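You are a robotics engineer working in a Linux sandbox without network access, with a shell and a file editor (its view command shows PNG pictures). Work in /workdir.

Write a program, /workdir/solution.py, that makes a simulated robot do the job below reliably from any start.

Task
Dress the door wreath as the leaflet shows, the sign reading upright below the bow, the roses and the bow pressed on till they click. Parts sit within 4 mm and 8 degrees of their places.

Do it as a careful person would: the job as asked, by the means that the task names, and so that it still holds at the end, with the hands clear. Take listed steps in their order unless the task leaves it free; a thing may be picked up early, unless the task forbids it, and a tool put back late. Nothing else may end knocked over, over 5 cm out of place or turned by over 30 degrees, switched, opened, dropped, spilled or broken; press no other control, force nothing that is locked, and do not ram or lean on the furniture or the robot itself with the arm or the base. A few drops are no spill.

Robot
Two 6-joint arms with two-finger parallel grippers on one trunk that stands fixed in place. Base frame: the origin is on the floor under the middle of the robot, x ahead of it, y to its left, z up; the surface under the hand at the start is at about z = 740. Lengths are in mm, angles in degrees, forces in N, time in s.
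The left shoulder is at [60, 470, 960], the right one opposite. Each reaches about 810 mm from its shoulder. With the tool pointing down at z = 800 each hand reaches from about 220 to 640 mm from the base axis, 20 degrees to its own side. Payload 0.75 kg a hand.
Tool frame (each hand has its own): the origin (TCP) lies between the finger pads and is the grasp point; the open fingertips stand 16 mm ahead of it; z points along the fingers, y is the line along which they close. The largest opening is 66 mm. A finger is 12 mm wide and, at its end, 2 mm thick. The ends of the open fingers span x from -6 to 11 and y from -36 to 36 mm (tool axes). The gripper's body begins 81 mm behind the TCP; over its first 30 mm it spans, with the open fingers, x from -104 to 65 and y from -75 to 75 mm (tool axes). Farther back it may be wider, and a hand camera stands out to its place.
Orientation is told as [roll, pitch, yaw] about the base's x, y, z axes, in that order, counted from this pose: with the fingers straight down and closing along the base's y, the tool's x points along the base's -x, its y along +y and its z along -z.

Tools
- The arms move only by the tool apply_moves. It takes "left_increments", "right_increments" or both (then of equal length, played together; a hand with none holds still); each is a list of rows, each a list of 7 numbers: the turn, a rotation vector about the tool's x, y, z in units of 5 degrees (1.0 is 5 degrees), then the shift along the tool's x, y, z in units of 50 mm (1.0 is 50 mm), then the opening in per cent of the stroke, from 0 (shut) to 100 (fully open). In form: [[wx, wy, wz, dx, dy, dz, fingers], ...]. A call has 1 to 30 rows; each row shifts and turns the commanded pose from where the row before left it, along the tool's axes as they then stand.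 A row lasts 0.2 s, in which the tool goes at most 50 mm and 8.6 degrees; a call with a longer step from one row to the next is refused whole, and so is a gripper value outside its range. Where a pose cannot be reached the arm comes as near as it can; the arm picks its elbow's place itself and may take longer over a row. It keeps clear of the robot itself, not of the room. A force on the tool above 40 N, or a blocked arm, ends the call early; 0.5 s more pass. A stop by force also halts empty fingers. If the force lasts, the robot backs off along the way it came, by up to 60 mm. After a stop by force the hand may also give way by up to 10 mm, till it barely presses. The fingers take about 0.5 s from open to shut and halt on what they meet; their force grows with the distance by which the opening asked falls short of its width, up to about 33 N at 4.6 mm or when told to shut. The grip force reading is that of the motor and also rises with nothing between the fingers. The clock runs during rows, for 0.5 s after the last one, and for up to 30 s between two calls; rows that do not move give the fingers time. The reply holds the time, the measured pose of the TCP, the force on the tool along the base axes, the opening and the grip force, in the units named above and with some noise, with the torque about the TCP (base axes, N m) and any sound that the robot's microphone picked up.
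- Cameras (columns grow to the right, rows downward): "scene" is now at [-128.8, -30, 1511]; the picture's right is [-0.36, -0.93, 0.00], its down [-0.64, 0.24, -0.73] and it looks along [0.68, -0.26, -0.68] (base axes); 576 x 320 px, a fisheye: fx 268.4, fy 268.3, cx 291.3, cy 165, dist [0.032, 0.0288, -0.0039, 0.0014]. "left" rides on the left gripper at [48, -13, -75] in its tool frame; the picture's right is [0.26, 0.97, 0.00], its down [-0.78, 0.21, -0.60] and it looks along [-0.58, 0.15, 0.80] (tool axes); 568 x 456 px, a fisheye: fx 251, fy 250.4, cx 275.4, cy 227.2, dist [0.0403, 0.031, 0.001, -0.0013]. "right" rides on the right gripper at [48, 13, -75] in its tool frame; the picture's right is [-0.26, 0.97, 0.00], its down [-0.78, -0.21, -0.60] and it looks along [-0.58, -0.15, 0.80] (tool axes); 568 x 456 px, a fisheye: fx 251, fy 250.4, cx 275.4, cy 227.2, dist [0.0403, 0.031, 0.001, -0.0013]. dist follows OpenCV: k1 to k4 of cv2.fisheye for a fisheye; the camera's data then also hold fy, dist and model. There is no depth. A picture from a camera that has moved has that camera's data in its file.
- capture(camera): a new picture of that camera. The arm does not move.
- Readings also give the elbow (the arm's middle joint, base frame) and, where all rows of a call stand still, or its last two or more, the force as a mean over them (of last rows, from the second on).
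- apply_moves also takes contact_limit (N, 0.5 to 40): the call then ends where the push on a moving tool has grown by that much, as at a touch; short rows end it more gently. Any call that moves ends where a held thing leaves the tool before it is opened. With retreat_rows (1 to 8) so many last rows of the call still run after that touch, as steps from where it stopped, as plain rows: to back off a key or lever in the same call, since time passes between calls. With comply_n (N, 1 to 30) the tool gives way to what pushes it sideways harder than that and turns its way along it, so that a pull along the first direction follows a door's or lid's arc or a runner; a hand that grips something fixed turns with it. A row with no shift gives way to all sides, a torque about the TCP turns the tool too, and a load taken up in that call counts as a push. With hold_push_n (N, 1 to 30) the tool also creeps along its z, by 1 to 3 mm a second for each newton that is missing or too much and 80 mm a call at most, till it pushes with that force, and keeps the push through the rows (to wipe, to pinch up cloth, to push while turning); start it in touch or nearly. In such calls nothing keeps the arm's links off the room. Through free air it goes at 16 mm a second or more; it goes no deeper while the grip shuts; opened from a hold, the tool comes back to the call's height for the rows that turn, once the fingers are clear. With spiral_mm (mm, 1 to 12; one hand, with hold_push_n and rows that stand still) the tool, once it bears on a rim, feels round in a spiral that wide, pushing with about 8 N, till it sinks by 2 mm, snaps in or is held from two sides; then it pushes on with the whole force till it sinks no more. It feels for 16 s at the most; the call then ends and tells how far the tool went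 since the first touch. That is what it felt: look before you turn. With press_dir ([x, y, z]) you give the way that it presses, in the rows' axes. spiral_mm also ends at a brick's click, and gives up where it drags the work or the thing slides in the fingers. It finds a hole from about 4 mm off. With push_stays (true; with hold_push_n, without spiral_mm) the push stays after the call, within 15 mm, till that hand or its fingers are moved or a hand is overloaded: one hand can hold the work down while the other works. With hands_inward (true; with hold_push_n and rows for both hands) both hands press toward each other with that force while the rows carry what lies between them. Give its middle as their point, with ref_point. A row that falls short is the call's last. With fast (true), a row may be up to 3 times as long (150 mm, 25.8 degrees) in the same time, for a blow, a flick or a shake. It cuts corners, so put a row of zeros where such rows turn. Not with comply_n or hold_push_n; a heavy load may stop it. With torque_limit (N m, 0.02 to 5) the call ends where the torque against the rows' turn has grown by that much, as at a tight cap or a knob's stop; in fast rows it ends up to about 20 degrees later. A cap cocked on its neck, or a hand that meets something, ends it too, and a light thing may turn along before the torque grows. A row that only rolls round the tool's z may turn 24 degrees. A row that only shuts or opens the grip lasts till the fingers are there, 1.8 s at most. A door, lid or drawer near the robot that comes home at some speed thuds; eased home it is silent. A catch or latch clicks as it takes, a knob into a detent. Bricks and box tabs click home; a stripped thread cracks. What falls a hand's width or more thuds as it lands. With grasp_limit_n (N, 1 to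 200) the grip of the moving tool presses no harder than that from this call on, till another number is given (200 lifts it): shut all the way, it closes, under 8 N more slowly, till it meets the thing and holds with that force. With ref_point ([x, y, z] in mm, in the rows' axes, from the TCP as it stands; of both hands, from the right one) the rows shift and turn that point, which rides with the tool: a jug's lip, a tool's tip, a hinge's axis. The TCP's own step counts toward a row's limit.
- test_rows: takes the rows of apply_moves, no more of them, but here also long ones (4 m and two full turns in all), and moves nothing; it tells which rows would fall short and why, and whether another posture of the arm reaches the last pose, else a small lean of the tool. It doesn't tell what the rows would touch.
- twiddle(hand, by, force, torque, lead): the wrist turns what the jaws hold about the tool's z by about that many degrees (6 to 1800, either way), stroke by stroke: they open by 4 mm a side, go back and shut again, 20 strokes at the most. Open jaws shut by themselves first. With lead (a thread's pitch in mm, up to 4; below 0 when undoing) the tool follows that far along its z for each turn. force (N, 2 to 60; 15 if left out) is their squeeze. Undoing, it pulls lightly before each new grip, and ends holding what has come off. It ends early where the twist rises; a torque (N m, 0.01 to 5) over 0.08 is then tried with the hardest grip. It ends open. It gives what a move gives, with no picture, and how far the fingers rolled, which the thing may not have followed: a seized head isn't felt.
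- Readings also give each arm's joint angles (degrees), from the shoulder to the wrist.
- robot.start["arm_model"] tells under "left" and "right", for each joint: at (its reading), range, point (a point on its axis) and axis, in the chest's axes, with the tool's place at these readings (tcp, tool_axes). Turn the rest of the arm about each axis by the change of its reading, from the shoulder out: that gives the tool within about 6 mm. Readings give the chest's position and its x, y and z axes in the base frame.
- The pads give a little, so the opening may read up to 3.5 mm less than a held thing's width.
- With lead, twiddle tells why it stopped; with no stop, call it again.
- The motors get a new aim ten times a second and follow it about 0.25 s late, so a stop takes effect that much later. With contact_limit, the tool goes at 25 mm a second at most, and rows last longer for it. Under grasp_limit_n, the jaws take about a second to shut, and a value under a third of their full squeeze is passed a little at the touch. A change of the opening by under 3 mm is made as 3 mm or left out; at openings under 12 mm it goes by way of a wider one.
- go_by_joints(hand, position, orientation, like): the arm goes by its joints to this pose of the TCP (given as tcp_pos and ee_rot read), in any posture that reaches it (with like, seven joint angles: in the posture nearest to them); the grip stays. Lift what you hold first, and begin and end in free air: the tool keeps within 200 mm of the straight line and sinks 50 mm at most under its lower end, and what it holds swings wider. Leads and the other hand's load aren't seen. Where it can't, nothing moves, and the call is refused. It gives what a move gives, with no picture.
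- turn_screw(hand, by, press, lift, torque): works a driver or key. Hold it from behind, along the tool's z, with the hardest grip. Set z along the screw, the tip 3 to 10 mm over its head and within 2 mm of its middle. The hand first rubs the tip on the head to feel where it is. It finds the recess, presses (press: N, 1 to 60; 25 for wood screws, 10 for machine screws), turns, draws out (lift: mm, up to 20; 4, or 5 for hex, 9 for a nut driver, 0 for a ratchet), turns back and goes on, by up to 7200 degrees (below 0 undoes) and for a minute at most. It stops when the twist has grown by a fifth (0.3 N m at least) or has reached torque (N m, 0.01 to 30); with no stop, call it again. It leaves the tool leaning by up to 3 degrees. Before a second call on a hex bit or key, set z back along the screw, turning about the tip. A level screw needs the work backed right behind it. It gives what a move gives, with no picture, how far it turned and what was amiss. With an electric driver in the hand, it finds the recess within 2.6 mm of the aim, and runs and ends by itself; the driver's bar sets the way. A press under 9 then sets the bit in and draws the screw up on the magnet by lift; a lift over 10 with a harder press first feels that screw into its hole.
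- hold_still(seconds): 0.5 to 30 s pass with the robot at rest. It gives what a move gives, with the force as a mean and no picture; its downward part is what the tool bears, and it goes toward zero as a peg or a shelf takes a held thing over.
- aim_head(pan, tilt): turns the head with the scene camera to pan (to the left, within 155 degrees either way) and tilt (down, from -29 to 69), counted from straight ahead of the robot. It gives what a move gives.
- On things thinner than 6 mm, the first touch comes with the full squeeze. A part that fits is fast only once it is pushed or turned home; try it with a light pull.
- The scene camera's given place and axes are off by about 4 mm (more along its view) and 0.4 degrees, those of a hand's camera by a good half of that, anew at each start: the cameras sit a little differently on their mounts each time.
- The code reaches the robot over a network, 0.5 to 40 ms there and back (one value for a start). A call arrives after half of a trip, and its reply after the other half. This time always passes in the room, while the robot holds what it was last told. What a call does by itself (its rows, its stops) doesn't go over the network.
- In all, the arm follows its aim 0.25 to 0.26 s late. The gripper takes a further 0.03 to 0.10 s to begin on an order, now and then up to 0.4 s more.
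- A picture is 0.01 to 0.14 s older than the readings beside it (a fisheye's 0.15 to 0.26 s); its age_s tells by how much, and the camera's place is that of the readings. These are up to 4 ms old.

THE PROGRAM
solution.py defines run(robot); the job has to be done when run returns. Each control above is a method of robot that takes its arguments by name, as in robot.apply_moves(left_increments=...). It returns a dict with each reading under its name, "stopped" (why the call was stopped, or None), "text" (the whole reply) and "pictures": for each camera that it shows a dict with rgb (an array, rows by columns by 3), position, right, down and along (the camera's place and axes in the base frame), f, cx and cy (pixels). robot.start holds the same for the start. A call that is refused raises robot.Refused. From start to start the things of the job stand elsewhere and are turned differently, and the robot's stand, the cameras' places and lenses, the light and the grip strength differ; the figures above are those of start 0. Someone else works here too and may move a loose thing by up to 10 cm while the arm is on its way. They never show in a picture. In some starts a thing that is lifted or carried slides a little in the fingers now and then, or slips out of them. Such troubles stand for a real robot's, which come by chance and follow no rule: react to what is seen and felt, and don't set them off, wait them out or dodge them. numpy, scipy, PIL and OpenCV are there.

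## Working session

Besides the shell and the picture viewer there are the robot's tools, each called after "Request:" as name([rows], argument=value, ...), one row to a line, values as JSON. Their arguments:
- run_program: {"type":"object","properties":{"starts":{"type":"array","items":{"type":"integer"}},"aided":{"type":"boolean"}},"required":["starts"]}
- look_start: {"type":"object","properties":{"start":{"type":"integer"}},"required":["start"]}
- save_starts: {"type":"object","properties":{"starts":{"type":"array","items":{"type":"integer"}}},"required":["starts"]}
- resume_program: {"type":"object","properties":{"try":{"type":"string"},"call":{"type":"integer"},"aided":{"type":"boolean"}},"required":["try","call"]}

Start 0 reads:
time_s: 0.0
left_tcp_pos: [351.7, 20.4, 964.8]
left_ee_rot: [0.9, 0.5, -0.2]
left_wrist_force: [-0.3, -0.4, 0.2]
left_wrist_torque: [0.04, -0.02, 0.0]
left_gripper_width: 66.1
left_grip_force: 0.0
left_joint angles: [57.0, 40.4, 0.0, 46.8, 0.0, 93.8, 56.8]
left_elbow: [190.1, 268.8, 1149.9]
right_tcp_pos: [423.5, -395.1, 1073.4]
right_ee_rot: [-0.3, 0.9, 0.1]
right_wrist_force: [0.2, 0.7, -0.6]
right_wrist_torque: [-0.03, 0.02, -0.01]
right_gripper_width: 66.1
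right_grip_force: 0.1
right_joint angles: [11.7, 2.9, 0.0, 83.9, -0.1, 94.1, 11.5]
right_elbow: [133.2, -455.0, 1256.8]
chest position: [0.1, 0.2, 959.9]
chest axes: [[1.0, 0.0, 0.0], [0.0, 1.0, 0.0], [0.0, 0.0, 1.0]]
head pan, tilt: [-21.0, 43.0]
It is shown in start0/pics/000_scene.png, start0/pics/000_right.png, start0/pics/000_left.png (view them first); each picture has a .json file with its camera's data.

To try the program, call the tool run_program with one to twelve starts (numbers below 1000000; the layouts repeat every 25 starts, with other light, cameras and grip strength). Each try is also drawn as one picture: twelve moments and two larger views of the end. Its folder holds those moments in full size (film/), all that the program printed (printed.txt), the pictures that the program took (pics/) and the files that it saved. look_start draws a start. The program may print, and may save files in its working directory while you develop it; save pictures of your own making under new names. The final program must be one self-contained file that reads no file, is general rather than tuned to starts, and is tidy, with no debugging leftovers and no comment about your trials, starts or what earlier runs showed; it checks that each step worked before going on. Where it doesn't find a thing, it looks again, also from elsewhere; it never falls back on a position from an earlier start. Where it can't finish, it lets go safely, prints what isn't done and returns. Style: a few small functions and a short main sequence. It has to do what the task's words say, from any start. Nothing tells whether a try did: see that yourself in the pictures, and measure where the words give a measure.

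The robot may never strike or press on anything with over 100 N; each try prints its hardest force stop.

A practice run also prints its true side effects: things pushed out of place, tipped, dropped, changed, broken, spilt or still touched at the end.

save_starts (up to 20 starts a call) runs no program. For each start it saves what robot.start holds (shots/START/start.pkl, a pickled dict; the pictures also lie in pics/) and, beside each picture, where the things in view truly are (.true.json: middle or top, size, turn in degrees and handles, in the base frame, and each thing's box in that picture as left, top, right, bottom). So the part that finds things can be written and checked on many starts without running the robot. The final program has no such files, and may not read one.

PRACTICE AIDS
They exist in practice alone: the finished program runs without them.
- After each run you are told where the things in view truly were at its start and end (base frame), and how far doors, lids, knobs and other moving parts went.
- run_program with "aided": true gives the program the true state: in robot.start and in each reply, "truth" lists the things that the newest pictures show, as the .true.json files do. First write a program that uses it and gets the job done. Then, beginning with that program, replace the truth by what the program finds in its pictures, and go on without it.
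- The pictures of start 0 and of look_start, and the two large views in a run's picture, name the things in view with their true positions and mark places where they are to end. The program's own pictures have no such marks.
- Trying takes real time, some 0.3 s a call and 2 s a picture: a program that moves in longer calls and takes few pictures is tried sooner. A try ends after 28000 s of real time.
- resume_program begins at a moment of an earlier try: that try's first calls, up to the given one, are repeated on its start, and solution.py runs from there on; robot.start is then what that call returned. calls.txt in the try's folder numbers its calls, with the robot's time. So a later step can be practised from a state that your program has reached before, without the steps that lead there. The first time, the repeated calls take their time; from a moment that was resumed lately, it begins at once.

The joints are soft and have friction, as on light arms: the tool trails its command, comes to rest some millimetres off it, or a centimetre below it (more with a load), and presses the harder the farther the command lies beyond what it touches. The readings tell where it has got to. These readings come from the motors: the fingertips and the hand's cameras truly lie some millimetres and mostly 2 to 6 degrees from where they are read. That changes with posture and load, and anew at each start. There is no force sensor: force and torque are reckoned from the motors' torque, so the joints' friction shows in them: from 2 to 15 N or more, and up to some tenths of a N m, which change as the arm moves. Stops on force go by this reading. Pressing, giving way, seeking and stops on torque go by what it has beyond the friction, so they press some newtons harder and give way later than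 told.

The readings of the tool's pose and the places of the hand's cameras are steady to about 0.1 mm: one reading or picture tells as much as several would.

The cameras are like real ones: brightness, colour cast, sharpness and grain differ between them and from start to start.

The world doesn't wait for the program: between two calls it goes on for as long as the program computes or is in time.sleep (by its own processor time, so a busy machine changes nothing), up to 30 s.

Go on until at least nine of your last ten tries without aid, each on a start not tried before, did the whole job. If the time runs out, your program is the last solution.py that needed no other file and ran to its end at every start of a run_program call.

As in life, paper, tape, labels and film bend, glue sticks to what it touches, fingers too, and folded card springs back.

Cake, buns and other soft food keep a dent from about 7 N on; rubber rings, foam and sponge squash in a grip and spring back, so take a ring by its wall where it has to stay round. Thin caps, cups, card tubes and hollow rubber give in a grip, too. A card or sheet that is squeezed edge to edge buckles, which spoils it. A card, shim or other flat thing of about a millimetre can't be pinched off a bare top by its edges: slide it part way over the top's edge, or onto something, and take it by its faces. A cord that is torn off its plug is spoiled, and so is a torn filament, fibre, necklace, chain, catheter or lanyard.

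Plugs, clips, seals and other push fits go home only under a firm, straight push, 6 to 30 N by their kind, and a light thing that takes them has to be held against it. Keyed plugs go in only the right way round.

```bash
cd /workdir && ls -laR . | head -50 && cat start0/pics/*.json && nproc && free -g && python3 -c "import cv2, numpy, scipy; print(cv2.__version__, numpy.__version__, scipy.__version__)"
```

```text
.:
total 16
drwxr-xr-x  4 agent agent 4096 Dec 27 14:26 .
drwxr-xr-x 22 root  root  4096 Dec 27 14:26 ..
drwxr-xr-x  2 agent agent 4096 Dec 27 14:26 pics
drwxr-xr-x  3 agent agent 4096 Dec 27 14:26 start0

./pics:
total 8
drwxr-xr-x 2 agent agent 4096 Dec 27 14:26 .
drwxr-xr-x 4 agent agent 4096 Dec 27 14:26 ..

./start0:
total 12
drwxr-xr-x 3 agent agent 4096 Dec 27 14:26 .
drwxr-xr-x 4 agent agent 4096 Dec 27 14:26 ..
drwxr-xr-x 2 agent agent 4096 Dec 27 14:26 pics

./start0/pics:
total 968
drwxr-xr-x 2 agent agent   4096 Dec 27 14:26 .
drwxr-xr-x 3 agent agent   4096 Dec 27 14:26 ..
-rw-r--r-- 1 agent agent    265 Jan  1  1970 000_left.json
-rw-r--r-- 1 agent agent 386082 Jan  1  1970 000_left.png
-rw-r--r-- 1 agent agent    272 Jan  1  1970 000_right.json
-rw-r--r-- 1 agent agent 326456 Jan  1  1970 000_right.png
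-rw-r--r-- 1 agent agent    272 Jan  1  1970 000_scene.json
-rw-r--r-- 1 agent agent 251127 Jan  1  1970 000_scene.png
{"position": [304.4, 6.4, 1041.0], "right": [-0.2513, 0.9678, 0.0163], "down": [0.781, 0.1928, 0.594], "along": [0.5717, 0.162, -0.8043], "f": 251.0, "cx": 275.4, "cy": 227.2, "fy": 250.4, "dist": [0.0403, 0.031, 0.001, -0.0013], "model": "fisheye", "age_s": 0.172}{"position": [376.9, -382.8, 1149.6], "right": [0.2545, 0.967, -0.0088], "down": [0.7841, -0.2009, 0.5873], "along": [0.5662, -0.1563, -0.8094], "f": 251.0, "cx": 275.4, "cy": 227.2, "fy": 250.4, "dist": [0.0403, 0.031, 0.001, -0.0013], "model": "fisheye", "age_s": 0.183}{"position": [-128.8, -30.0, 1511.0], "right": [-0.3591, -0.9333, 0.0], "down": [-0.6367, 0.245, -0.7311], "along": [0.6824, -0.2625, -0.6822], "f": 268.4, "cx": 291.3, "cy": 165.0, "fy": 268.3, "dist": [0.032, 0.0288, -0.0039, 0.0014], "model": "fisheye", "age_s": 0.234}2
               total        used        free      shared  buff/cache   available
Mem:               3           0           3           0           0           3
Swap:              0           0           0
4.12.0 2.3.5 1.16.1
```

View /workdir/start0/pics/000_scene.png

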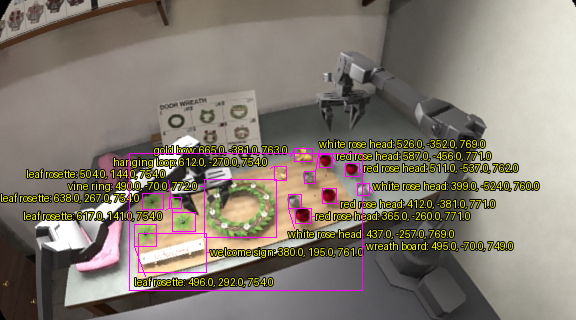

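View /workdir/start0/pics/000_right.png

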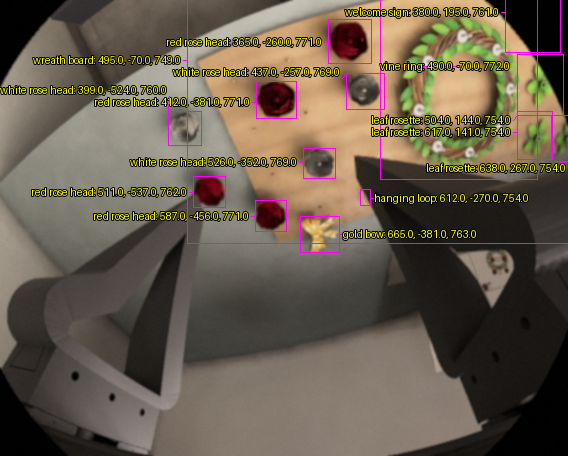

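View /workdir/start0/pics/000_left.png

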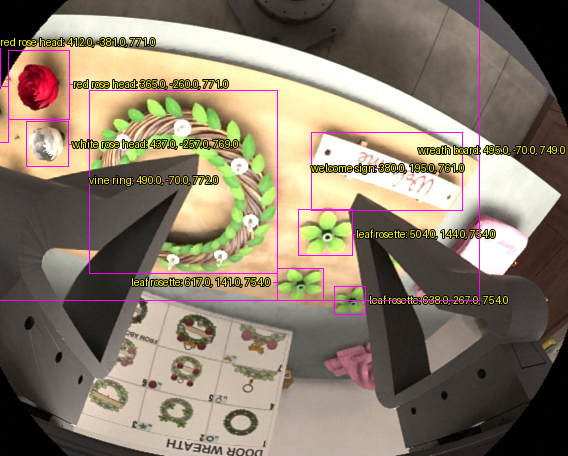

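Request:
save_starts(starts=[0,1,2,3,4,5,6,7,8,9,10,11])

```text
shots/0: start.pkl, pics/000_scene.true.json, pics/000_right.true.json, pics/000_left.true.json
shots/1: start.pkl, pics/000_scene.true.json, pics/000_right.true.json, pics/000_left.true.json
shots/2: start.pkl, pics/000_scene.true.json, pics/000_right.true.json, pics/000_left.true.json
shots/3: start.pkl, pics/000_scene.true.json, pics/000_right.true.json, pics/000_left.true.json
shots/4: start.pkl, pics/000_scene.true.json, pics/000_right.true.json, pics/000_left.true.json
shots/5: start.pkl, pics/000_scene.true.json, pics/000_right.true.json, pics/000_left.true.json
shots/6: start.pkl, pics/000_scene.true.json, pics/000_right.true.json, pics/000_left.true.json
shots/7: start.pkl, pics/000_scene.true.json, pics/000_right.true.json, pics/000_left.true.json
shots/8: start.pkl, pics/000_scene.true.json, pics/000_right.true.json, pics/000_left.true.json
shots/9: start.pkl, pics/000_scene.true.json, pics/000_right.true.json, pics/000_left.true.json
shots/10: start.pkl, pics/000_scene.true.json, pics/000_right.true.json, pics/000_left.true.json
shots/11: start.pkl, pics/000_scene.true.json, pics/000_right.true.json, pics/000_left.true.json
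```

Request:
look_start(start=1)

```text
time_s: 0.0
left_tcp_pos: [329.6, 126.1, 1003.4]
left_ee_rot: [0.8, 0.6, -0.2]
left_wrist_force: [0.3, 0.1, 0.2]
left_wrist_torque: [-0.05, 0.02, 0.01]
left_gripper_width: 66.1
left_grip_force: 0.0
left_joint angles: [51.9, 16.4, 0.0, 79.0, 0.0, 85.7, 51.6]
left_elbow: [147.0, 358.8, 1230.9]
right_tcp_pos: [378.1, -228.2, 990.5]
right_ee_rot: [-0.6, 0.7, 0.2]
right_wrist_force: [-1.0, -0.3, 0.3]
right_wrist_torque: [0.05, -0.02, -0.01]
right_gripper_width: 66.1
right_grip_force: 0.1
right_joint angles: [37.3, 9.5, 0.0, 91.3, -0.1, 80.2, 37.1]
right_elbow: [146.1, -404.1, 1245.9]
chest position: [0.0, -0.0, 960.1]
chest axes: [[1.0, 0.0, 0.0], [0.0, 1.0, 0.0], [0.0, 0.0, 1.0]]
head pan, tilt: [12.6, 44.9]
pictures: runs/002_start1/pics/000_scene.png, runs/002_start1/pics/000_right.png, runs/002_start1/pics/000_left.png
```

```bash
cd /workdir && ls -R shots/0 runs && cat shots/0/pics/000_scene.true.json && python3 -c "
import pickle
s=pickle.load(open('shots/0/start.pkl','rb'))
for k,v in s.items():
    if k=='pictures':
        for c,p in v.items():
            print(c,{kk:(vv.shape if kk=='rgb' else vv) for kk,vv in p.items()})
    else: print(k,repr(v))
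"
```

```text
runs:
002_start1

runs/002_start1:
pics

runs/002_start1/pics:
000_left.json
000_left.png
000_right.json
000_right.png
000_scene.json
000_scene.png

shots/0:
pics
start.pkl

shots/0/pics:
000_left.json
000_left.png
000_left.true.json
000_right.json
000_right.png
000_right.true.json
000_scene.json
000_scene.png
000_scene.true.json
{"time_s": 0.0, "things": [{"name": "vine ring", "centre": [490.0, -70.0, 772.0], "size": [244.0, 244.0, 47.0], "yaw": -90.0, "tilt": 0, "foot_top_z": [749.0, 796.0], "box": [204, 179, 276, 237]}, {"name": "leaf rosette", "centre": [638.0, 267.0, 754.0], "size": [80.0, 84.0, 11.0], "yaw": 117.0, "tilt": 0, "foot_top_z": [749.0, 760.0], "box": [142, 193, 163, 209]}, {"name": "leaf rosette", "centre": [617.0, 141.0, 754.0], "size": [80.0, 84.0, 11.0], "yaw": -65.0, "tilt": 0, "foot_top_z": [749.0, 760.0], "box": [169, 197, 181, 208]}, {"name": "leaf rosette", "centre": [496.0, 292.0, 754.0], "size": [80.0, 84.0, 11.0], "yaw": 13.0, "tilt": 0, "foot_top_z": [749.0, 760.0], "box": [134, 224, 156, 246]}, {"name": "leaf rosette", "centre": [504.0, 144.0, 754.0], "size": [80.0, 84.0, 11.0], "yaw": -15.0, "tilt": 0, "foot_top_z": [749.0, 760.0], "box": [172, 212, 195, 231]}, {"name": "welcome sign", "centre": [380.0, 195.0, 761.0], "size": [224.0, 40.0, 5.0], "yaw": -90.0, "tilt": 0, "foot_top_z": [759.0, 764.0], "box": [138, 233, 206, 272]}, {"name": "hanging loop", "centre": [612.0, -270.0, 754.0], "size": [50.0, 80.0, 11.0], "yaw": -90.0, "tilt": 1, "foot_top_z": [748.0, 760.0], "box": [274, 166, 286, 180]}, {"name": "red rose head", "centre": [365.0, -260.0, 771.0], "size": [54.0, 54.0, 43.0], "yaw": -90.0, "tilt": 0, "foot_top_z": [749.0, 792.0], "box": [295, 208, 311, 223]}, {"name": "red rose head", "centre": [412.0, -381.0, 771.0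], "size": [54.0, 54.0, 43.0], "yaw": 167.0, "tilt": 0, "foot_top_z": [749.0, 792.0], "box": [322, 188, 336, 203]}, {"name": "red rose head", "centre": [587.0, -456.0, 771.0], "size": [54.0, 54.0, 43.0], "yaw": -92.0, "tilt": 0, "foot_top_z": [749.0, 792.0], "box": [319, 154, 332, 167]}, {"name": "red rose head", "centre": [511.0, -537.0, 762.0], "size": [54.0, 54.0, 43.0], "yaw": -33.0, "tilt": 0, "foot_top_z": [740.0, 783.0], "box": [345, 163, 359, 176]}, {"name": "white rose head", "centre": [526.0, -352.0, 769.0], "size": [47.0, 47.0, 41.0], "yaw": -52.0, "tilt": 0, "foot_top_z": [749.0, 790.0], "box": [304, 171, 315, 183]}, {"name": "white rose head", "centre": [437.0, -257.0, 769.0], "size": [47.0, 47.0, 41.0], "yaw": -11.0, "tilt": 0, "foot_top_z": [749.0, 790.0], "box": [288, 194, 301, 208]}, {"name": "white rose head", "centre": [399.0, -524.0, 760.0], "size": [47.0, 47.0, 41.0], "yaw": 123.0, "tilt": 0, "foot_top_z": [740.0, 781.0], "box": [357, 183, 369, 195]}, {"name": "gold bow", "centre": [665.0, -381.0, 763.0], "size": [83.0, 66.0, 28.0], "yaw": 179.0, "tilt": 0, "foot_top_z": [749.0, 777.0], "box": [294, 148, 312, 161]}, {"name": "wreath board", "centre": [495.0, -70.0, 749.0], "size": [800.0, 360.0, 19.0], "yaw": -90.0, "tilt": 0, "foot_top_z": [740.0, 759.0], "box": [129, 153, 362, 290]}]}stopped None
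text 'time_s: 0.0\nleft_tcp_pos: [351.7, 20.4, 964.8]\nleft_ee_rot: [0.9, 0.5, -0.2]\nleft_wrist_force: [-0.3, -0.4, 0.2]\nleft_wrist_torque: [0.04, -0.02, 0.0]\nleft_gripper_width: 66.1\nleft_grip_force: 0.0\nleft_joint angles: [57.0, 40.4, 0.0, 46.8, 0.0, 93.8, 56.8]\nleft_elbow: [190.1, 268.8, 1149.9]\nright_tcp_pos: [423.5, -395.1, 1073.4]\nright_ee_rot: [-0.3, 0.9, 0.1]\nright_wrist_force: [0.2, 0.7, -0.6]\nright_wrist_torque: [-0.03, 0.02, -0.01]\nright_gripper_width: 66.1\nright_grip_force: 0.1\nright_joint angles: [11.7, 2.9, 0.0, 83.9, -0.1, 94.1, 11.5]\nright_elbow: [133.2, -455.0, 1256.8]\nchest position: [0.1, 0.2, 959.9]\nchest axes: [[1.0, 0.0, 0.0], [0.0, 1.0, 0.0], [0.0, 0.0, 1.0]]\nhead pan, tilt: [-21.0, 43.0]'
time_s 0.0
left_tcp_pos [351.7, 20.4, 964.8]
left_ee_rot [0.9, 0.5, -0.2]
left_wrist_force [-0.3, -0.4, 0.2]
left_wrist_torque [0.04, -0.02, 0.0]
left_gripper_width 66.1
left_grip_force 0.0
left_joint angles [57.0, 40.4, 0.0, 46.8, 0.0, 93.8, 56.8]
left_elbow [190.1, 268.8, 1149.9]
right_tcp_pos [423.5, -395.1, 1073.4]
right_ee_rot [-0.3, 0.9, 0.1]
right_wrist_force [0.2, 0.7, -0.6]
right_wrist_torque [-0.03, 0.02, -0.01]
right_gripper_width 66.1
right_grip_force 0.1
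right_joint angles [11.7, 2.9, 0.0, 83.9, -0.1, 94.1, 11.5]
right_elbow [133.2, -455.0, 1256.8]
chest position [0.1, 0.2, 959.9]
chest axes [[1.0, 0.0, 0.0], [0.0, 1.0, 0.0], [0.0, 0.0, 1.0]]
head pan, tilt [-21.0, 43.0]
scene {'position': array([-128.8,  -30. , 1511. ]), 'right': array([-0.3591, -0.9333,  0.    ]), 'down': array([-0.6367,  0.245 , -0.7311]), 'along': array([ 0.6824, -0.2625, -0.6822]), 'f': 268.4, 'cx': 291.3, 'cy': 165.0, 'fy': 268.3, 'dist': array([ 0.032 ,  0.0288, -0.0039,  0.0014]), 'model': 'fisheye', 'age_s': 0.234, 'rgb': (320, 576, 3)}
right {'position': array([ 376.9, -382.8, 1149.6]), 'right': array([ 0.2545,  0.967 , -0.0088]), 'down': array([ 0.7841, -0.2009,  0.5873]), 'along': array([ 0.5662, -0.1563, -0.8094]), 'f': 251.0, 'cx': 275.4, 'cy': 227.2, 'fy': 250.4, 'dist': array([ 0.0403,  0.031 ,  0.001 , -0.0013]), 'model': 'fisheye', 'age_s': 0.183, 'rgb': (456, 568, 3)}
left {'position': array([ 304.4,    6.4, 1041. ]), 'right': array([-0.2513,  0.9678,  0.0163]), 'down': array([0.781 , 0.1928, 0.594 ]), 'along': array([ 0.5717,  0.162 , -0.8043]), 'f': 251.0, 'cx': 275.4, 'cy': 227.2, 'fy': 250.4, 'dist': array([ 0.0403,  0.031 ,  0.001 , -0.0013]), 'model': 'fisheye', 'age_s': 0.172, 'rgb': (456, 568, 3)}
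arm_model {'left': {'at': [57.04, 40.37, 0.0, 46.85, -0.01, 93.83, 56.75], 'range': [[-175.0, 175.0], [-104.0, 70.0], [0.0, 0.0], [2.0, 178.0], [-175.0, 175.0], [-105.0, 126.0], [-175.0, 175.0]], 'point': [[60.0, 470.0, -48.1], [60.0, 470.0, 0.0], [60.0, 470.0, 0.0], [190.4, 268.9, 190.0], [299.1, 101.3, 199.7], [353.4, 17.5, 204.6], [352.4, 19.1, 99.8]], 'axis': [[0.0, 0.0, -1.0], [0.839, 0.5441, 0.0], [0.0, 0.0, 0.0], [0.839, 0.5441, 0.0], [-0.5435, 0.838, -0.0486], [0.839, 0.5441, 0.0002], [0.0097, -0.0154, 0.9998]], 'slides': [False, False, False, False, False, False, False], 'tcp': [351.6, 20.6, 4.9], 'tool_axes': [[-1.0, 0.0041, 0.009], [0.0042, 0.9999, 0.0153], [-0.0089, 0.0154, -0.9998]]}, 'right': {'at': [11.71, 2.92, 0.0, 83.91, -0.09, 94.13, 11.53], 'range': [[-175.0, 175.0], [-104.0, 70.0], [0.0, 0.0], [2.0, 178.0], [-175.0, 175.0], [-105.0, 126.0], [-175.0, 175.0]], 'point': [[60.0, -470.0, -48.0], [60.0, -470.0, 0.0], [60.0, -470.0, 0.0], [133.2, -454.8, 296.6], [328.8, -414.3, 307.6], [426.5, -394.0, 313.2], [424.8, -394.6, 208.4]], 'axis': [[0.0, 0.0, 1.0], [-0.203, 0.9792, 0.0], [0.0, 0.0, 0.0], [-0.203, 0.9792, 0.0], [0.9777, 0.2026, 0.0553], [-0.2029, 0.9792, -0.0016], [-0.0161, -0.005, -0.9999]], 'slides': [False, False, False, False, False, False, False], 'tcp': [423.4, -395.0, 113.4], 'tool_axes': [[-0.9999, -0.0022, 0.0154], [-0.0023, 1.0, -0.005], [-0.0153, -0.005, -0.9999]]}}
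```

View /workdir/runs/002_start1/pics/000_scene.png

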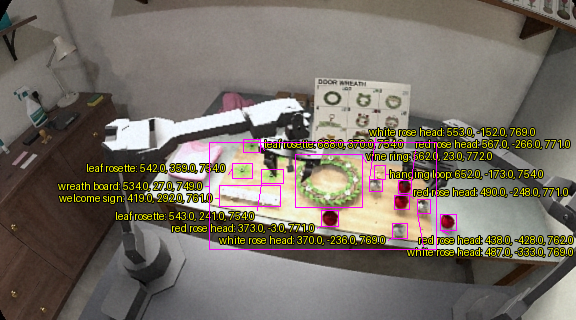

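Request:
save_starts(starts=[12,13,14,15,16,17,18,19,20,21,22,23,24])

```text
shots/12: start.pkl, pics/000_scene.true.json, pics/000_right.true.json, pics/000_left.true.json
shots/13: start.pkl, pics/000_scene.true.json, pics/000_right.true.json, pics/000_left.true.json
shots/14: start.pkl, pics/000_scene.true.json, pics/000_right.true.json, pics/000_left.true.json
shots/15: start.pkl, pics/000_scene.true.json, pics/000_right.true.json, pics/000_left.true.json
shots/16: start.pkl, pics/000_scene.true.json, pics/000_right.true.json, pics/000_left.true.json
shots/17: start.pkl, pics/000_scene.true.json, pics/000_right.true.json, pics/000_left.true.json
shots/18: start.pkl, pics/000_scene.true.json, pics/000_right.true.json, pics/000_left.true.json
shots/19: start.pkl, pics/000_scene.true.json, pics/000_right.true.json, pics/000_left.true.json
shots/20: start.pkl, pics/000_scene.true.json, pics/000_right.true.json, pics/000_left.true.json
shots/21: start.pkl, pics/000_scene.true.json, pics/000_right.true.json, pics/000_left.true.json
shots/22: start.pkl, pics/000_scene.true.json, pics/000_right.true.json, pics/000_left.true.json
shots/23: start.pkl, pics/000_scene.true.json, pics/000_right.true.json, pics/000_left.true.json
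shots/24: start.pkl, pics/000_scene.true.json, pics/000_right.true.json, pics/000_left.true.json
```

```bash
cd /workdir && mkdir -p dev tmp && python3 -c "
import pickle, cv2, numpy as np
s=pickle.load(open('shots/0/start.pkl','rb'))
im=s['pictures']['left']['rgb'][...,::-1]
cv2.imwrite('tmp/a.png',cv2.resize(im[::-1,::-1],None,fx=2.5,fy=2.5,interpolation=cv2.INTER_CUBIC))
"

```

```text
(no output)
```

View /workdir/tmp/a.png

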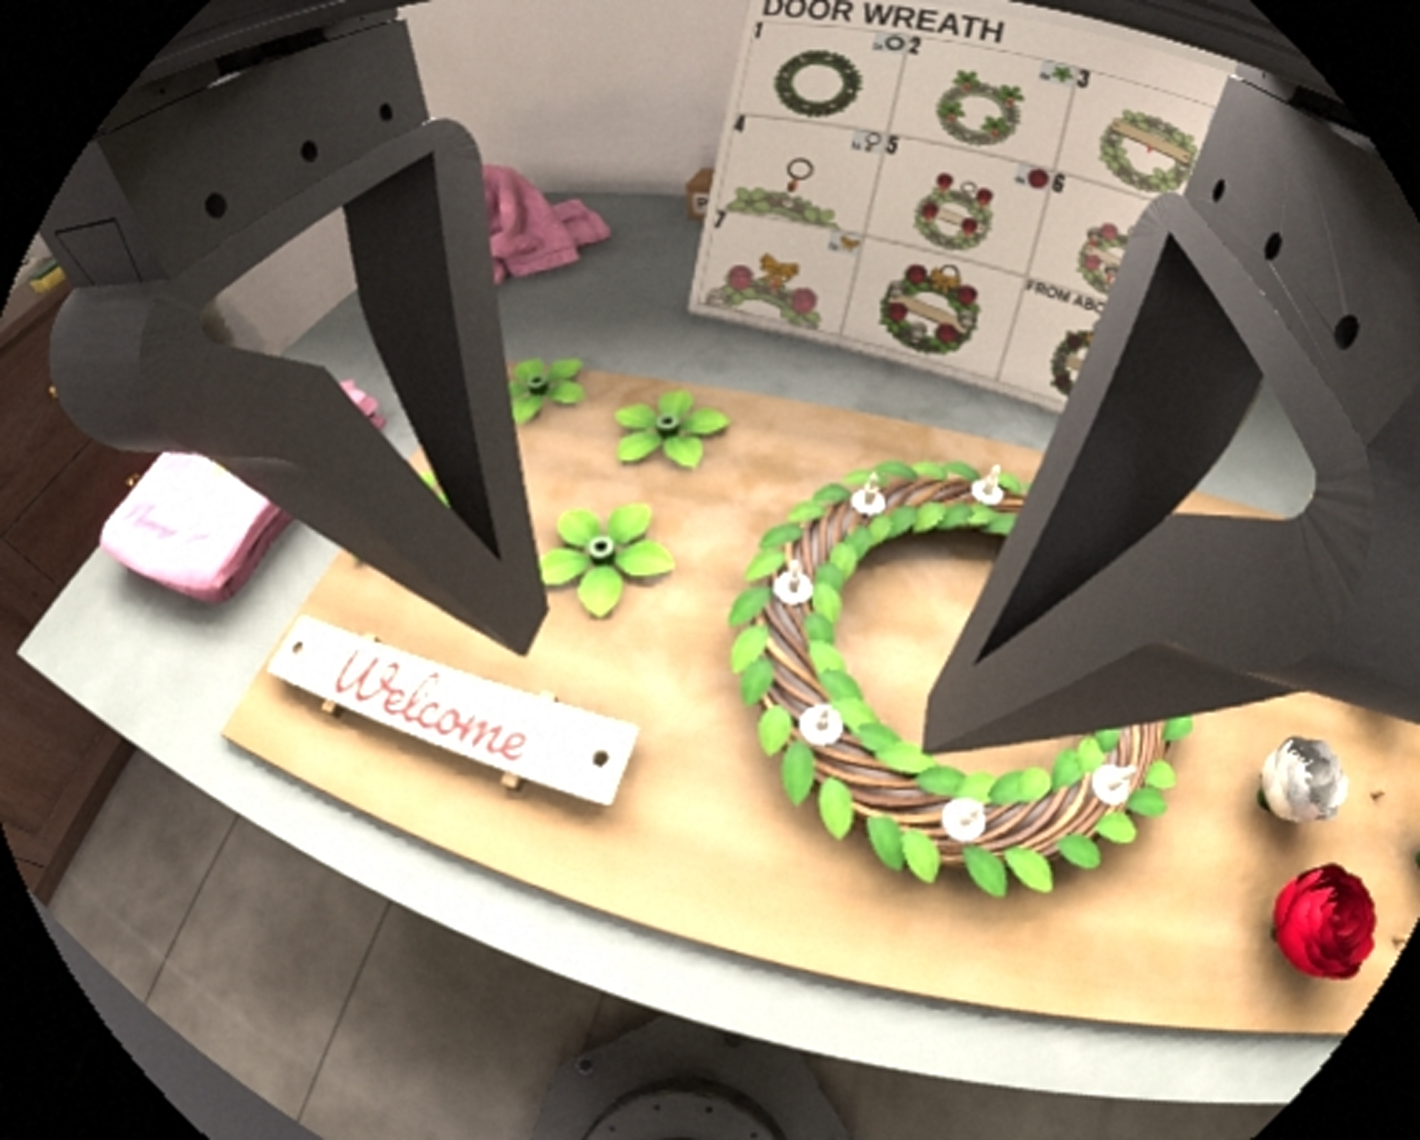

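```bash
cd /workdir && cat > dev/truths.py <<'EOF'
import json, pickle, glob, sys
def truth(n):
    th={}
    for c in ['scene','left','right']:
        for t in json.load(open(f'shots/{n}/pics/000_{c}.true.json'))['things']:
            th[(t['name'],tuple(t['centre']))]=t
    return list(th.values())
if __name__=='__main__':
  for n in range(25):
    s=pickle.load(open(f'shots/{n}/start.pkl','rb'))
    print('== start',n,s['left_tcp_pos'],s['right_tcp_pos'],s['head pan, tilt'], s['chest position'])
    d={}
    for t in truth(n):
        d.setdefault(t['name'],[]).append('(%d,%d,%d|%d%s)'%(*t['centre'],t['yaw'],' T%d'%t['tilt'] if t['tilt'] else ''))
    print('   ', '; '.join(k+' '+' '.join(v) for k,v in sorted(d.items())))
EOF
python3 dev/truths.py
```

```text
== start 0 [351.7, 20.4, 964.8] [423.5, -395.1, 1073.4] [-21.0, 43.0] [0.1, 0.2, 959.9]
    gold bow (665,-381,763|179); hanging loop (612,-270,754|-90 T1); leaf rosette (638,267,754|117) (617,141,754|-65) (496,292,754|13) (504,144,754|-15); red rose head (365,-260,771|-90) (412,-381,771|167) (587,-456,771|-92) (511,-537,762|-33); vine ring (490,-70,772|-90); welcome sign (380,195,761|-90); white rose head (526,-352,769|-52) (437,-257,769|-11) (399,-524,760|123); wreath board (495,-70,749|-90)
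== start 1 [329.6, 126.1, 1003.4] [378.1, -228.2, 990.5] [12.6, 44.9] [0.0, -0.0, 960.1]
    gold bow (674,-387,758|64 T33); hanging loop (652,-173,754|-90 T1); leaf rosette (688,370,754|-157) (656,238,754|-65) (542,359,754|-40) (543,241,754|-15); red rose head (373,-3,771|155) (490,-248,771|-90) (438,-428,762|168) (567,-266,771|92); vine ring (562,23,772|4); welcome sign (419,292,761|-90); white rose head (370,-236,769|0) (553,-152,769|-96) (487,-333,769|-90); wreath board (534,27,749|-90)
== start 2 [286.4, 34.7, 1052.1] [396.6, -298.9, 1051.5] [-28.0, 59.4] [0.1, -0.2, 960.1]
    gold bow (724,-299,754|73); hanging loop (612,-270,754|-90 T1); leaf rosette (632,299,754|100) (617,141,754|-65) (502,277,754|-80) (504,144,754|-15); red rose head (365,-260,771|-90) (450,-345,771|-90) (322,-420,771|-157) (566,-490,759|4 T56); vine ring (490,-70,772|-90); welcome sign (380,195,761|-90); white rose head (534,-396,769|34) (463,-243,769|-37) (393,-518,760|-7); wreath board (495,-70,749|-90)
== start 3 [330.0, 126.1, 999.5] [324.5, -138.4, 1055.6] [-13.2, 27.4] [-0.0, -0.1, 960.0]
    gold bow (649,-258,763|45); hanging loop (612,-120,754|-90 T1); leaf rosette (668,433,754|80) (640,305,754|-126) (487,436,754|-106) (504,294,754|-15); red rose head (365,-110,771|-90) (473,-193,771|-21) (343,-231,771|87) (593,-405,762|6); vine ring (490,80,772|-90); welcome sign (380,345,761|-90); white rose head (440,-417,760|34) (513,-99,769|55) (447,-280,769|-90); wreath board (495,80,749|-90)
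== start 4 [286.6, 30.4, 1046.6] [408.4, -383.0, 1000.5] [-1.8, 67.4] [-0.2, -0.1, 959.8]
    gold bow (704,-458,763|64); hanging loop (652,-266,754|-91 T1); leaf rosette (677,284,754|16) (675,131,754|-63) (550,268,754|-41) (549,149,754|-16); red rose head (419,-252,771|-145) (503,-523,762|-49) (372,-431,771|92) (563,-363,771|-5); vine ring (533,-64,772|-91); welcome sign (426,202,761|-91); white rose head (384,-365,769|-3) (563,-274,769|49) (452,-423,769|-166); wreath board (538,-65,749|-91)
== start 5 [341.7, 85.4, 993.9] [318.6, -151.9, 1033.5] [-3.9, 61.2] [0.2, -0.1, 960.1]
    gold bow (621,-275,763|-36); hanging loop (609,-132,754|-71 T1); leaf rosette (656,193,754|3) (617,-11,754|-100) (503,362,754|-40) (504,244,754|-15); red rose head (365,-160,771|-90) (460,-235,771|105) (324,-351,771|156) (583,-390,759|66 T54); vine ring (413,27,772|-95); welcome sign (380,295,761|-90); white rose head (365,-245,769|-90) (496,-156,769|101) (416,-418,760|135); wreath board (495,30,749|-90)
== start 6 [325.6, 136.6, 1054.8] [322.7, -142.8, 1010.2] [20.5, 58.8] [0.1, 0.2, 960.0]
    gold bow (667,-282,754|-167); hanging loop (562,-120,754|-90 T1); leaf rosette (565,411,754|-90) (591,298,754|119) (453,412,754|-40) (454,294,754|-15); red rose head (619,-24,771|59) (400,-195,771|-90) (301,-263,771|124) (541,-340,759|-6 T54); vine ring (440,80,772|-90); welcome sign (330,345,761|-90); white rose head (286,-398,760|97) (463,-117,769|155) (395,-366,760|-16); wreath board (445,80,749|-90)
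== start 7 [280.2, 70.8, 1051.1] [321.3, -146.0, 1040.1] [-1.1, 59.1] [0.2, -0.1, 959.9]
    gold bow (654,-273,763|-58); hanging loop (612,-170,754|-90 T1); leaf rosette (640,388,754|120) (638,245,754|99) (503,362,754|-40) (504,244,754|-15); red rose head (343,-170,771|90) (402,-406,762|89) (331,-318,771|75) (455,-228,771|-13); vine ring (490,30,772|-90); welcome sign (380,295,761|-90); white rose head (548,-330,769|-108) (503,-138,769|54) (447,-330,769|-90); wreath board (495,30,749|-90)
== start 8 [325.5, 136.8, 1032.4] [349.2, -228.5, 1069.0] [-8.3, 52.0] [-0.2, -0.1, 960.0]
    gold bow (656,-304,763|74); hanging loop (611,-139,754|125 T1); leaf rosette (651,393,754|-180) (646,262,754|-2) (477,391,754|81) (535,283,754|-178); red rose head (341,-150,771|173) (432,-421,762|161) (338,-474,762|-106) (552,-273,771|-88); vine ring (490,38,772|-87); welcome sign (368,298,761|-87); white rose head (342,-256,769|67) (502,-168,769|-21) (412,-242,769|92); wreath board (495,38,749|-87)
== start 9 [282.0, 57.4, 1044.9] [354.6, -285.5, 1044.1] [6.3, 37.1] [0.1, -0.0, 960.0]
    gold bow (708,-326,754|-148); hanging loop (612,-220,754|-90 T1); leaf rosette (730,349,745|101) (617,191,754|-65) (485,319,754|-79) (504,194,754|-15); red rose head (365,-210,771|-90) (408,-306,771|-15) (365,-380,771|-90) (531,-295,771|-55); vine ring (490,-20,772|-90); welcome sign (380,245,761|-90); white rose head (537,-392,769|-41) (436,-224,769|175) (438,-470,760|87); wreath board (495,-20,749|-90)
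== start 10 [276.5, 83.8, 1077.3] [417.4, -267.1, 1039.7] [-5.7, 64.9] [-0.1, 0.2, 960.1]
    gold bow (662,-395,763|-99); hanging loop (612,-220,754|-90 T1); leaf rosette (667,330,754|-45) (617,191,754|-65) (525,341,754|14) (504,194,754|-15); red rose head (325,-141,771|-179) (372,-472,762|-29) (365,-380,771|-90) (539,-331,771|-7); vine ring (490,-20,772|-90); welcome sign (380,245,761|-90); white rose head (343,-241,769|-148) (514,-204,769|-173) (472,-472,760|89); wreath board (495,-20,749|-90)
== start 11 [281.5, 62.4, 1058.6] [464.5, -330.5, 995.9] [-25.2, 68.8] [-0.1, -0.1, 960.0]
    gold bow (764,-366,754|23); hanging loop (612,-220,754|-90 T1); leaf rosette (630,233,754|-149) (644,74,754|40) (481,344,754|70) (504,194,754|-15); red rose head (386,-208,771|-177) (410,-471,762|15) (295,-411,759|160 T52) (573,-490,762|-12); vine ring (448,-31,772|-89); welcome sign (380,245,761|-90); white rose head (456,-284,769|-130) (473,-209,769|93) (471,-372,769|-90); wreath board (495,-20,749|-90)
== start 12 [345.5, 69.9, 1033.2] [303.7, -180.9, 1086.1] [-24.0, 36.6] [0.0, 0.0, 959.8]
    gold bow (747,-318,754|-95); hanging loop (605,-220,754|114 T1); leaf rosette (685,338,754|112) (633,196,754|-66) (532,352,754|177) (480,222,754|-102); red rose head (332,-138,771|-165) (458,-287,771|-91) (590,-323,771|59) (539,-508,762|-137); vine ring (503,-13,772|-91); welcome sign (397,254,761|-91); white rose head (309,118,760|-7) (505,-178,769|84) (386,-464,760|-153); wreath board (508,-13,749|-91)
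== start 13 [345.5, 68.6, 1016.4] [405.0, -306.9, 1019.0] [-21.1, 54.7] [-0.0, 0.0, 960.1]
    gold bow (633,-332,763|-167); hanging loop (612,-220,754|-90 T1); leaf rosette (668,348,754|98) (642,173,754|-139) (490,345,754|176) (504,194,754|-15); red rose head (365,-210,771|-90) (424,-294,771|-120) (354,-440,759|-173 T53) (559,-517,762|-171); vine ring (490,-20,772|-90); welcome sign (380,245,761|-90); white rose head (516,-291,769|-86) (450,-210,769|-90) (447,-380,769|-90); wreath board (495,-20,749|-90)
== start 14 [342.0, 83.7, 966.3] [450.2, -276.6, 989.4] [-12.9, 40.8] [0.0, -0.0, 960.0]
    gold bow (666,-346,763|-180); hanging loop (612,-170,754|-90 T1); leaf rosette (667,363,754|-141) (644,236,754|135) (503,362,754|-40) (504,244,754|-15); red rose head (325,25,771|0) (450,-311,771|-54) (325,-331,771|99) (580,-445,762|-128); vine ring (490,30,772|-90); welcome sign (380,295,761|-90); white rose head (365,-219,769|114) (527,-153,769|-1) (420,-422,760|9); wreath board (495,30,749|-90)
== start 15 [330.3, 126.2, 1015.4] [367.2, -197.9, 996.1] [12.5, 68.3] [0.1, -0.1, 960.0]
    gold bow (748,-226,754|-145); hanging loop (600,-115,754|-118 T1); leaf rosette (664,445,754|-23) (617,291,754|-65) (522,437,754|82) (504,294,754|-15); red rose head (346,-96,771|113) (456,-187,771|121) (585,-381,762|-70) (351,-178,771|-11); vine ring (490,80,772|-90); welcome sign (380,345,761|-90); white rose head (297,-256,758|-135 T61) (450,-110,769|-90) (399,-374,760|-3); wreath board (495,80,749|-90)
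== start 16 [259.9, 127.1, 1075.4] [266.8, -109.6, 1064.7] [-15.5, 41.7] [-0.2, 0.2, 959.9]
    gold bow (592,-201,763|-100); hanging loop (554,-62,754|48 T1); leaf rosette (730,396,745|110) (596,350,754|-61) (451,477,754|63) (454,344,754|-15); red rose head (322,-39,771|107) (400,-145,771|-90) (301,-329,762|106) (479,-342,762|-3); vine ring (440,130,772|-90); welcome sign (330,395,761|-90); white rose head (315,-145,769|-90) (456,-38,769|105) (388,-221,769|-85); wreath board (445,130,749|-90)
== start 17 [321.2, 146.3, 1019.1] [340.2, -91.4, 1024.3] [-11.0, 64.8] [-0.0, 0.2, 960.0]
    gold bow (697,-237,754|-67); hanging loop (612,-64,754|-163 T1); leaf rosette (695,443,745|-138) (567,291,754|-65) (477,455,754|3) (416,296,754|-88); red rose head (342,-136,771|84) (388,-278,771|3) (285,-220,771|23) (492,-348,762|147); vine ring (440,80,772|-90); welcome sign (330,345,761|-90); white rose head (555,-235,769|56) (435,-97,769|-25) (400,-369,760|-85); wreath board (445,80,749|-90)
== start 18 [344.7, 71.7, 966.1] [346.1, -234.1, 1073.2] [-5.6, 60.3] [-0.1, 0.0, 959.9]
    gold bow (647,-458,763|-36); hanging loop (612,-270,754|-90 T1); leaf rosette (731,309,745|63) (617,142,754|-65) (503,263,754|-40) (504,144,754|-15); red rose head (321,-199,771|-9) (443,-373,771|23) (333,-490,759|113 T52) (528,-542,762|159); vine ring (490,-70,772|-90); welcome sign (380,195,761|-90); white rose head (365,-345,769|-90) (507,-247,769|-105) (418,-452,769|-30); wreath board (495,-70,749|-90)
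== start 19 [406.5, 245.0, 995.8] [276.3, -82.7, 1080.8] [-0.5, 45.7] [0.0, -0.0, 959.8]
    gold bow (683,-232,754|-70); hanging loop (620,68,754|-89 T2); leaf rosette (610,492,754|164) (589,322,754|-94) (495,494,754|-73) (454,344,754|-15); red rose head (315,-60,771|-90) (381,-139,771|-155) (289,-338,762|-152) (513,-232,771|125); vine ring (422,130,772|-178); welcome sign (330,395,761|-90); white rose head (483,-139,769|105) (457,-42,769|61) (409,-300,760|-76); wreath board (445,130,749|-90)
== start 20 [345.4, 70.4, 986.9] [388.5, -247.1, 987.8] [-2.2, 65.3] [-0.1, -0.1, 959.8]
    gold bow (759,-387,754|123); hanging loop (662,-220,754|-90 T1); leaf rosette (665,311,754|-90) (646,174,754|93) (539,358,754|-96) (517,189,754|-71); red rose head (435,-219,771|1) (549,-361,771|97) (420,-482,762|-102) (625,-343,771|-163); vine ring (540,-20,772|-90); welcome sign (430,245,761|-90); white rose head (415,-295,769|-90) (512,-226,769|-176) (511,-472,760|-20); wreath board (545,-20,749|-90)
== start 21 [371.1, 190.9, 1005.5] [378.1, -175.7, 989.4] [-0.7, 68.8] [0.0, 0.0, 960.0]
    gold bow (633,-316,763|-54); hanging loop (626,100,754|-36 T1); leaf rosette (633,397,754|-112) (636,224,754|160) (501,398,754|-154) (504,244,754|-15); red rose head (382,-167,771|0) (450,-245,771|-90) (322,-422,762|-6) (547,-198,771|108); vine ring (422,10,772|179); welcome sign (380,295,761|-90); white rose head (331,-255,769|62) (450,-160,769|-90) (493,-425,760|127); wreath board (495,30,749|-90)
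== start 22 [329.8, 125.5, 1014.7] [317.9, -153.7, 1018.4] [10.9, 68.8] [-0.0, -0.1, 960.0]
    gold bow (684,-319,764|-102 T48); hanging loop (597,-184,754|37 T1); leaf rosette (724,384,745|-134) (646,230,754|14) (481,395,754|-168) (528,245,754|-3); red rose head (365,-160,771|-90) (445,-272,771|129) (313,-411,762|18) (570,-389,760|-57 T59); vine ring (490,30,772|-90); welcome sign (380,295,761|-90); white rose head (296,-231,758|83 T61) (502,-150,769|-150) (449,-418,760|-78); wreath board (495,30,749|-90)
== start 23 [387.2, 294.2, 1049.7] [346.9, -60.3, 966.7] [18.0, 33.6] [0.1, 0.1, 959.9]
    gold bow (601,-172,763|-90); hanging loop (329,32,753|-87); leaf rosette (642,485,754|-112) (608,339,754|-65) (493,486,754|-116) (495,342,754|-15); red rose head (358,-63,771|-90) (491,-170,771|101) (360,-157,771|115) (590,-303,762|167); vine ring (516,114,772|-2); welcome sign (371,392,761|-90); white rose head (504,-257,769|64) (574,-74,769|56) (382,-318,760|160); wreath board (487,128,749|-90)
== start 24 [333.2, 115.8, 990.0] [317.9, -153.0, 1055.7] [-5.3, 32.6] [-0.1, -0.1, 960.2]
    gold bow (641,-376,764|173 T48); hanging loop (612,-170,754|-90 T1); leaf rosette (676,329,754|127 T16) (613,212,754|-96) (503,362,754|-40) (504,244,754|-15); red rose head (365,-160,771|-90) (417,-263,771|-90) (315,-434,762|-137) (443,-423,762|-76); vine ring (490,30,772|-90); welcome sign (380,295,761|-90); white rose head (320,-91,769|168) (511,-170,769|151) (490,-325,769|161); wreath board (495,30,749|-90)
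```

```bash
cd /workdir && cat > dev/mont.py <<'EOF'
import pickle, cv2, numpy as np, sys
def load(n): return pickle.load(open(f'shots/{n}/start.pkl','rb'))
if __name__=='__main__':
    cam=sys.argv[1]; ns=[int(a) for a in sys.argv[2:]]
    ims=[]
    for n in ns:
        im=load(n)['pictures'][cam]['rgb'][...,::-1]
        if cam!='scene': im=im[::-1,::-1]
        im=im.copy(); cv2.putText(im,str(n),(5,25),0,1,(0,255,255),2); ims.append(im)
    while len(ims)%3: ims.append(ims[0]*0)
    cv2.imwrite('tmp/a.png',np.vstack([np.hstack(ims[i:i+3]) for i in range(0,len(ims),3)]))
EOF
python3 dev/mont.py scene 0 1 2 3 4 5 6 7 8 9 10 11; cp tmp/a.png tmp/b.png; python3 dev/mont.py right 1 3 5 6 15 19 21 22 23
```

```text
(no output)
```

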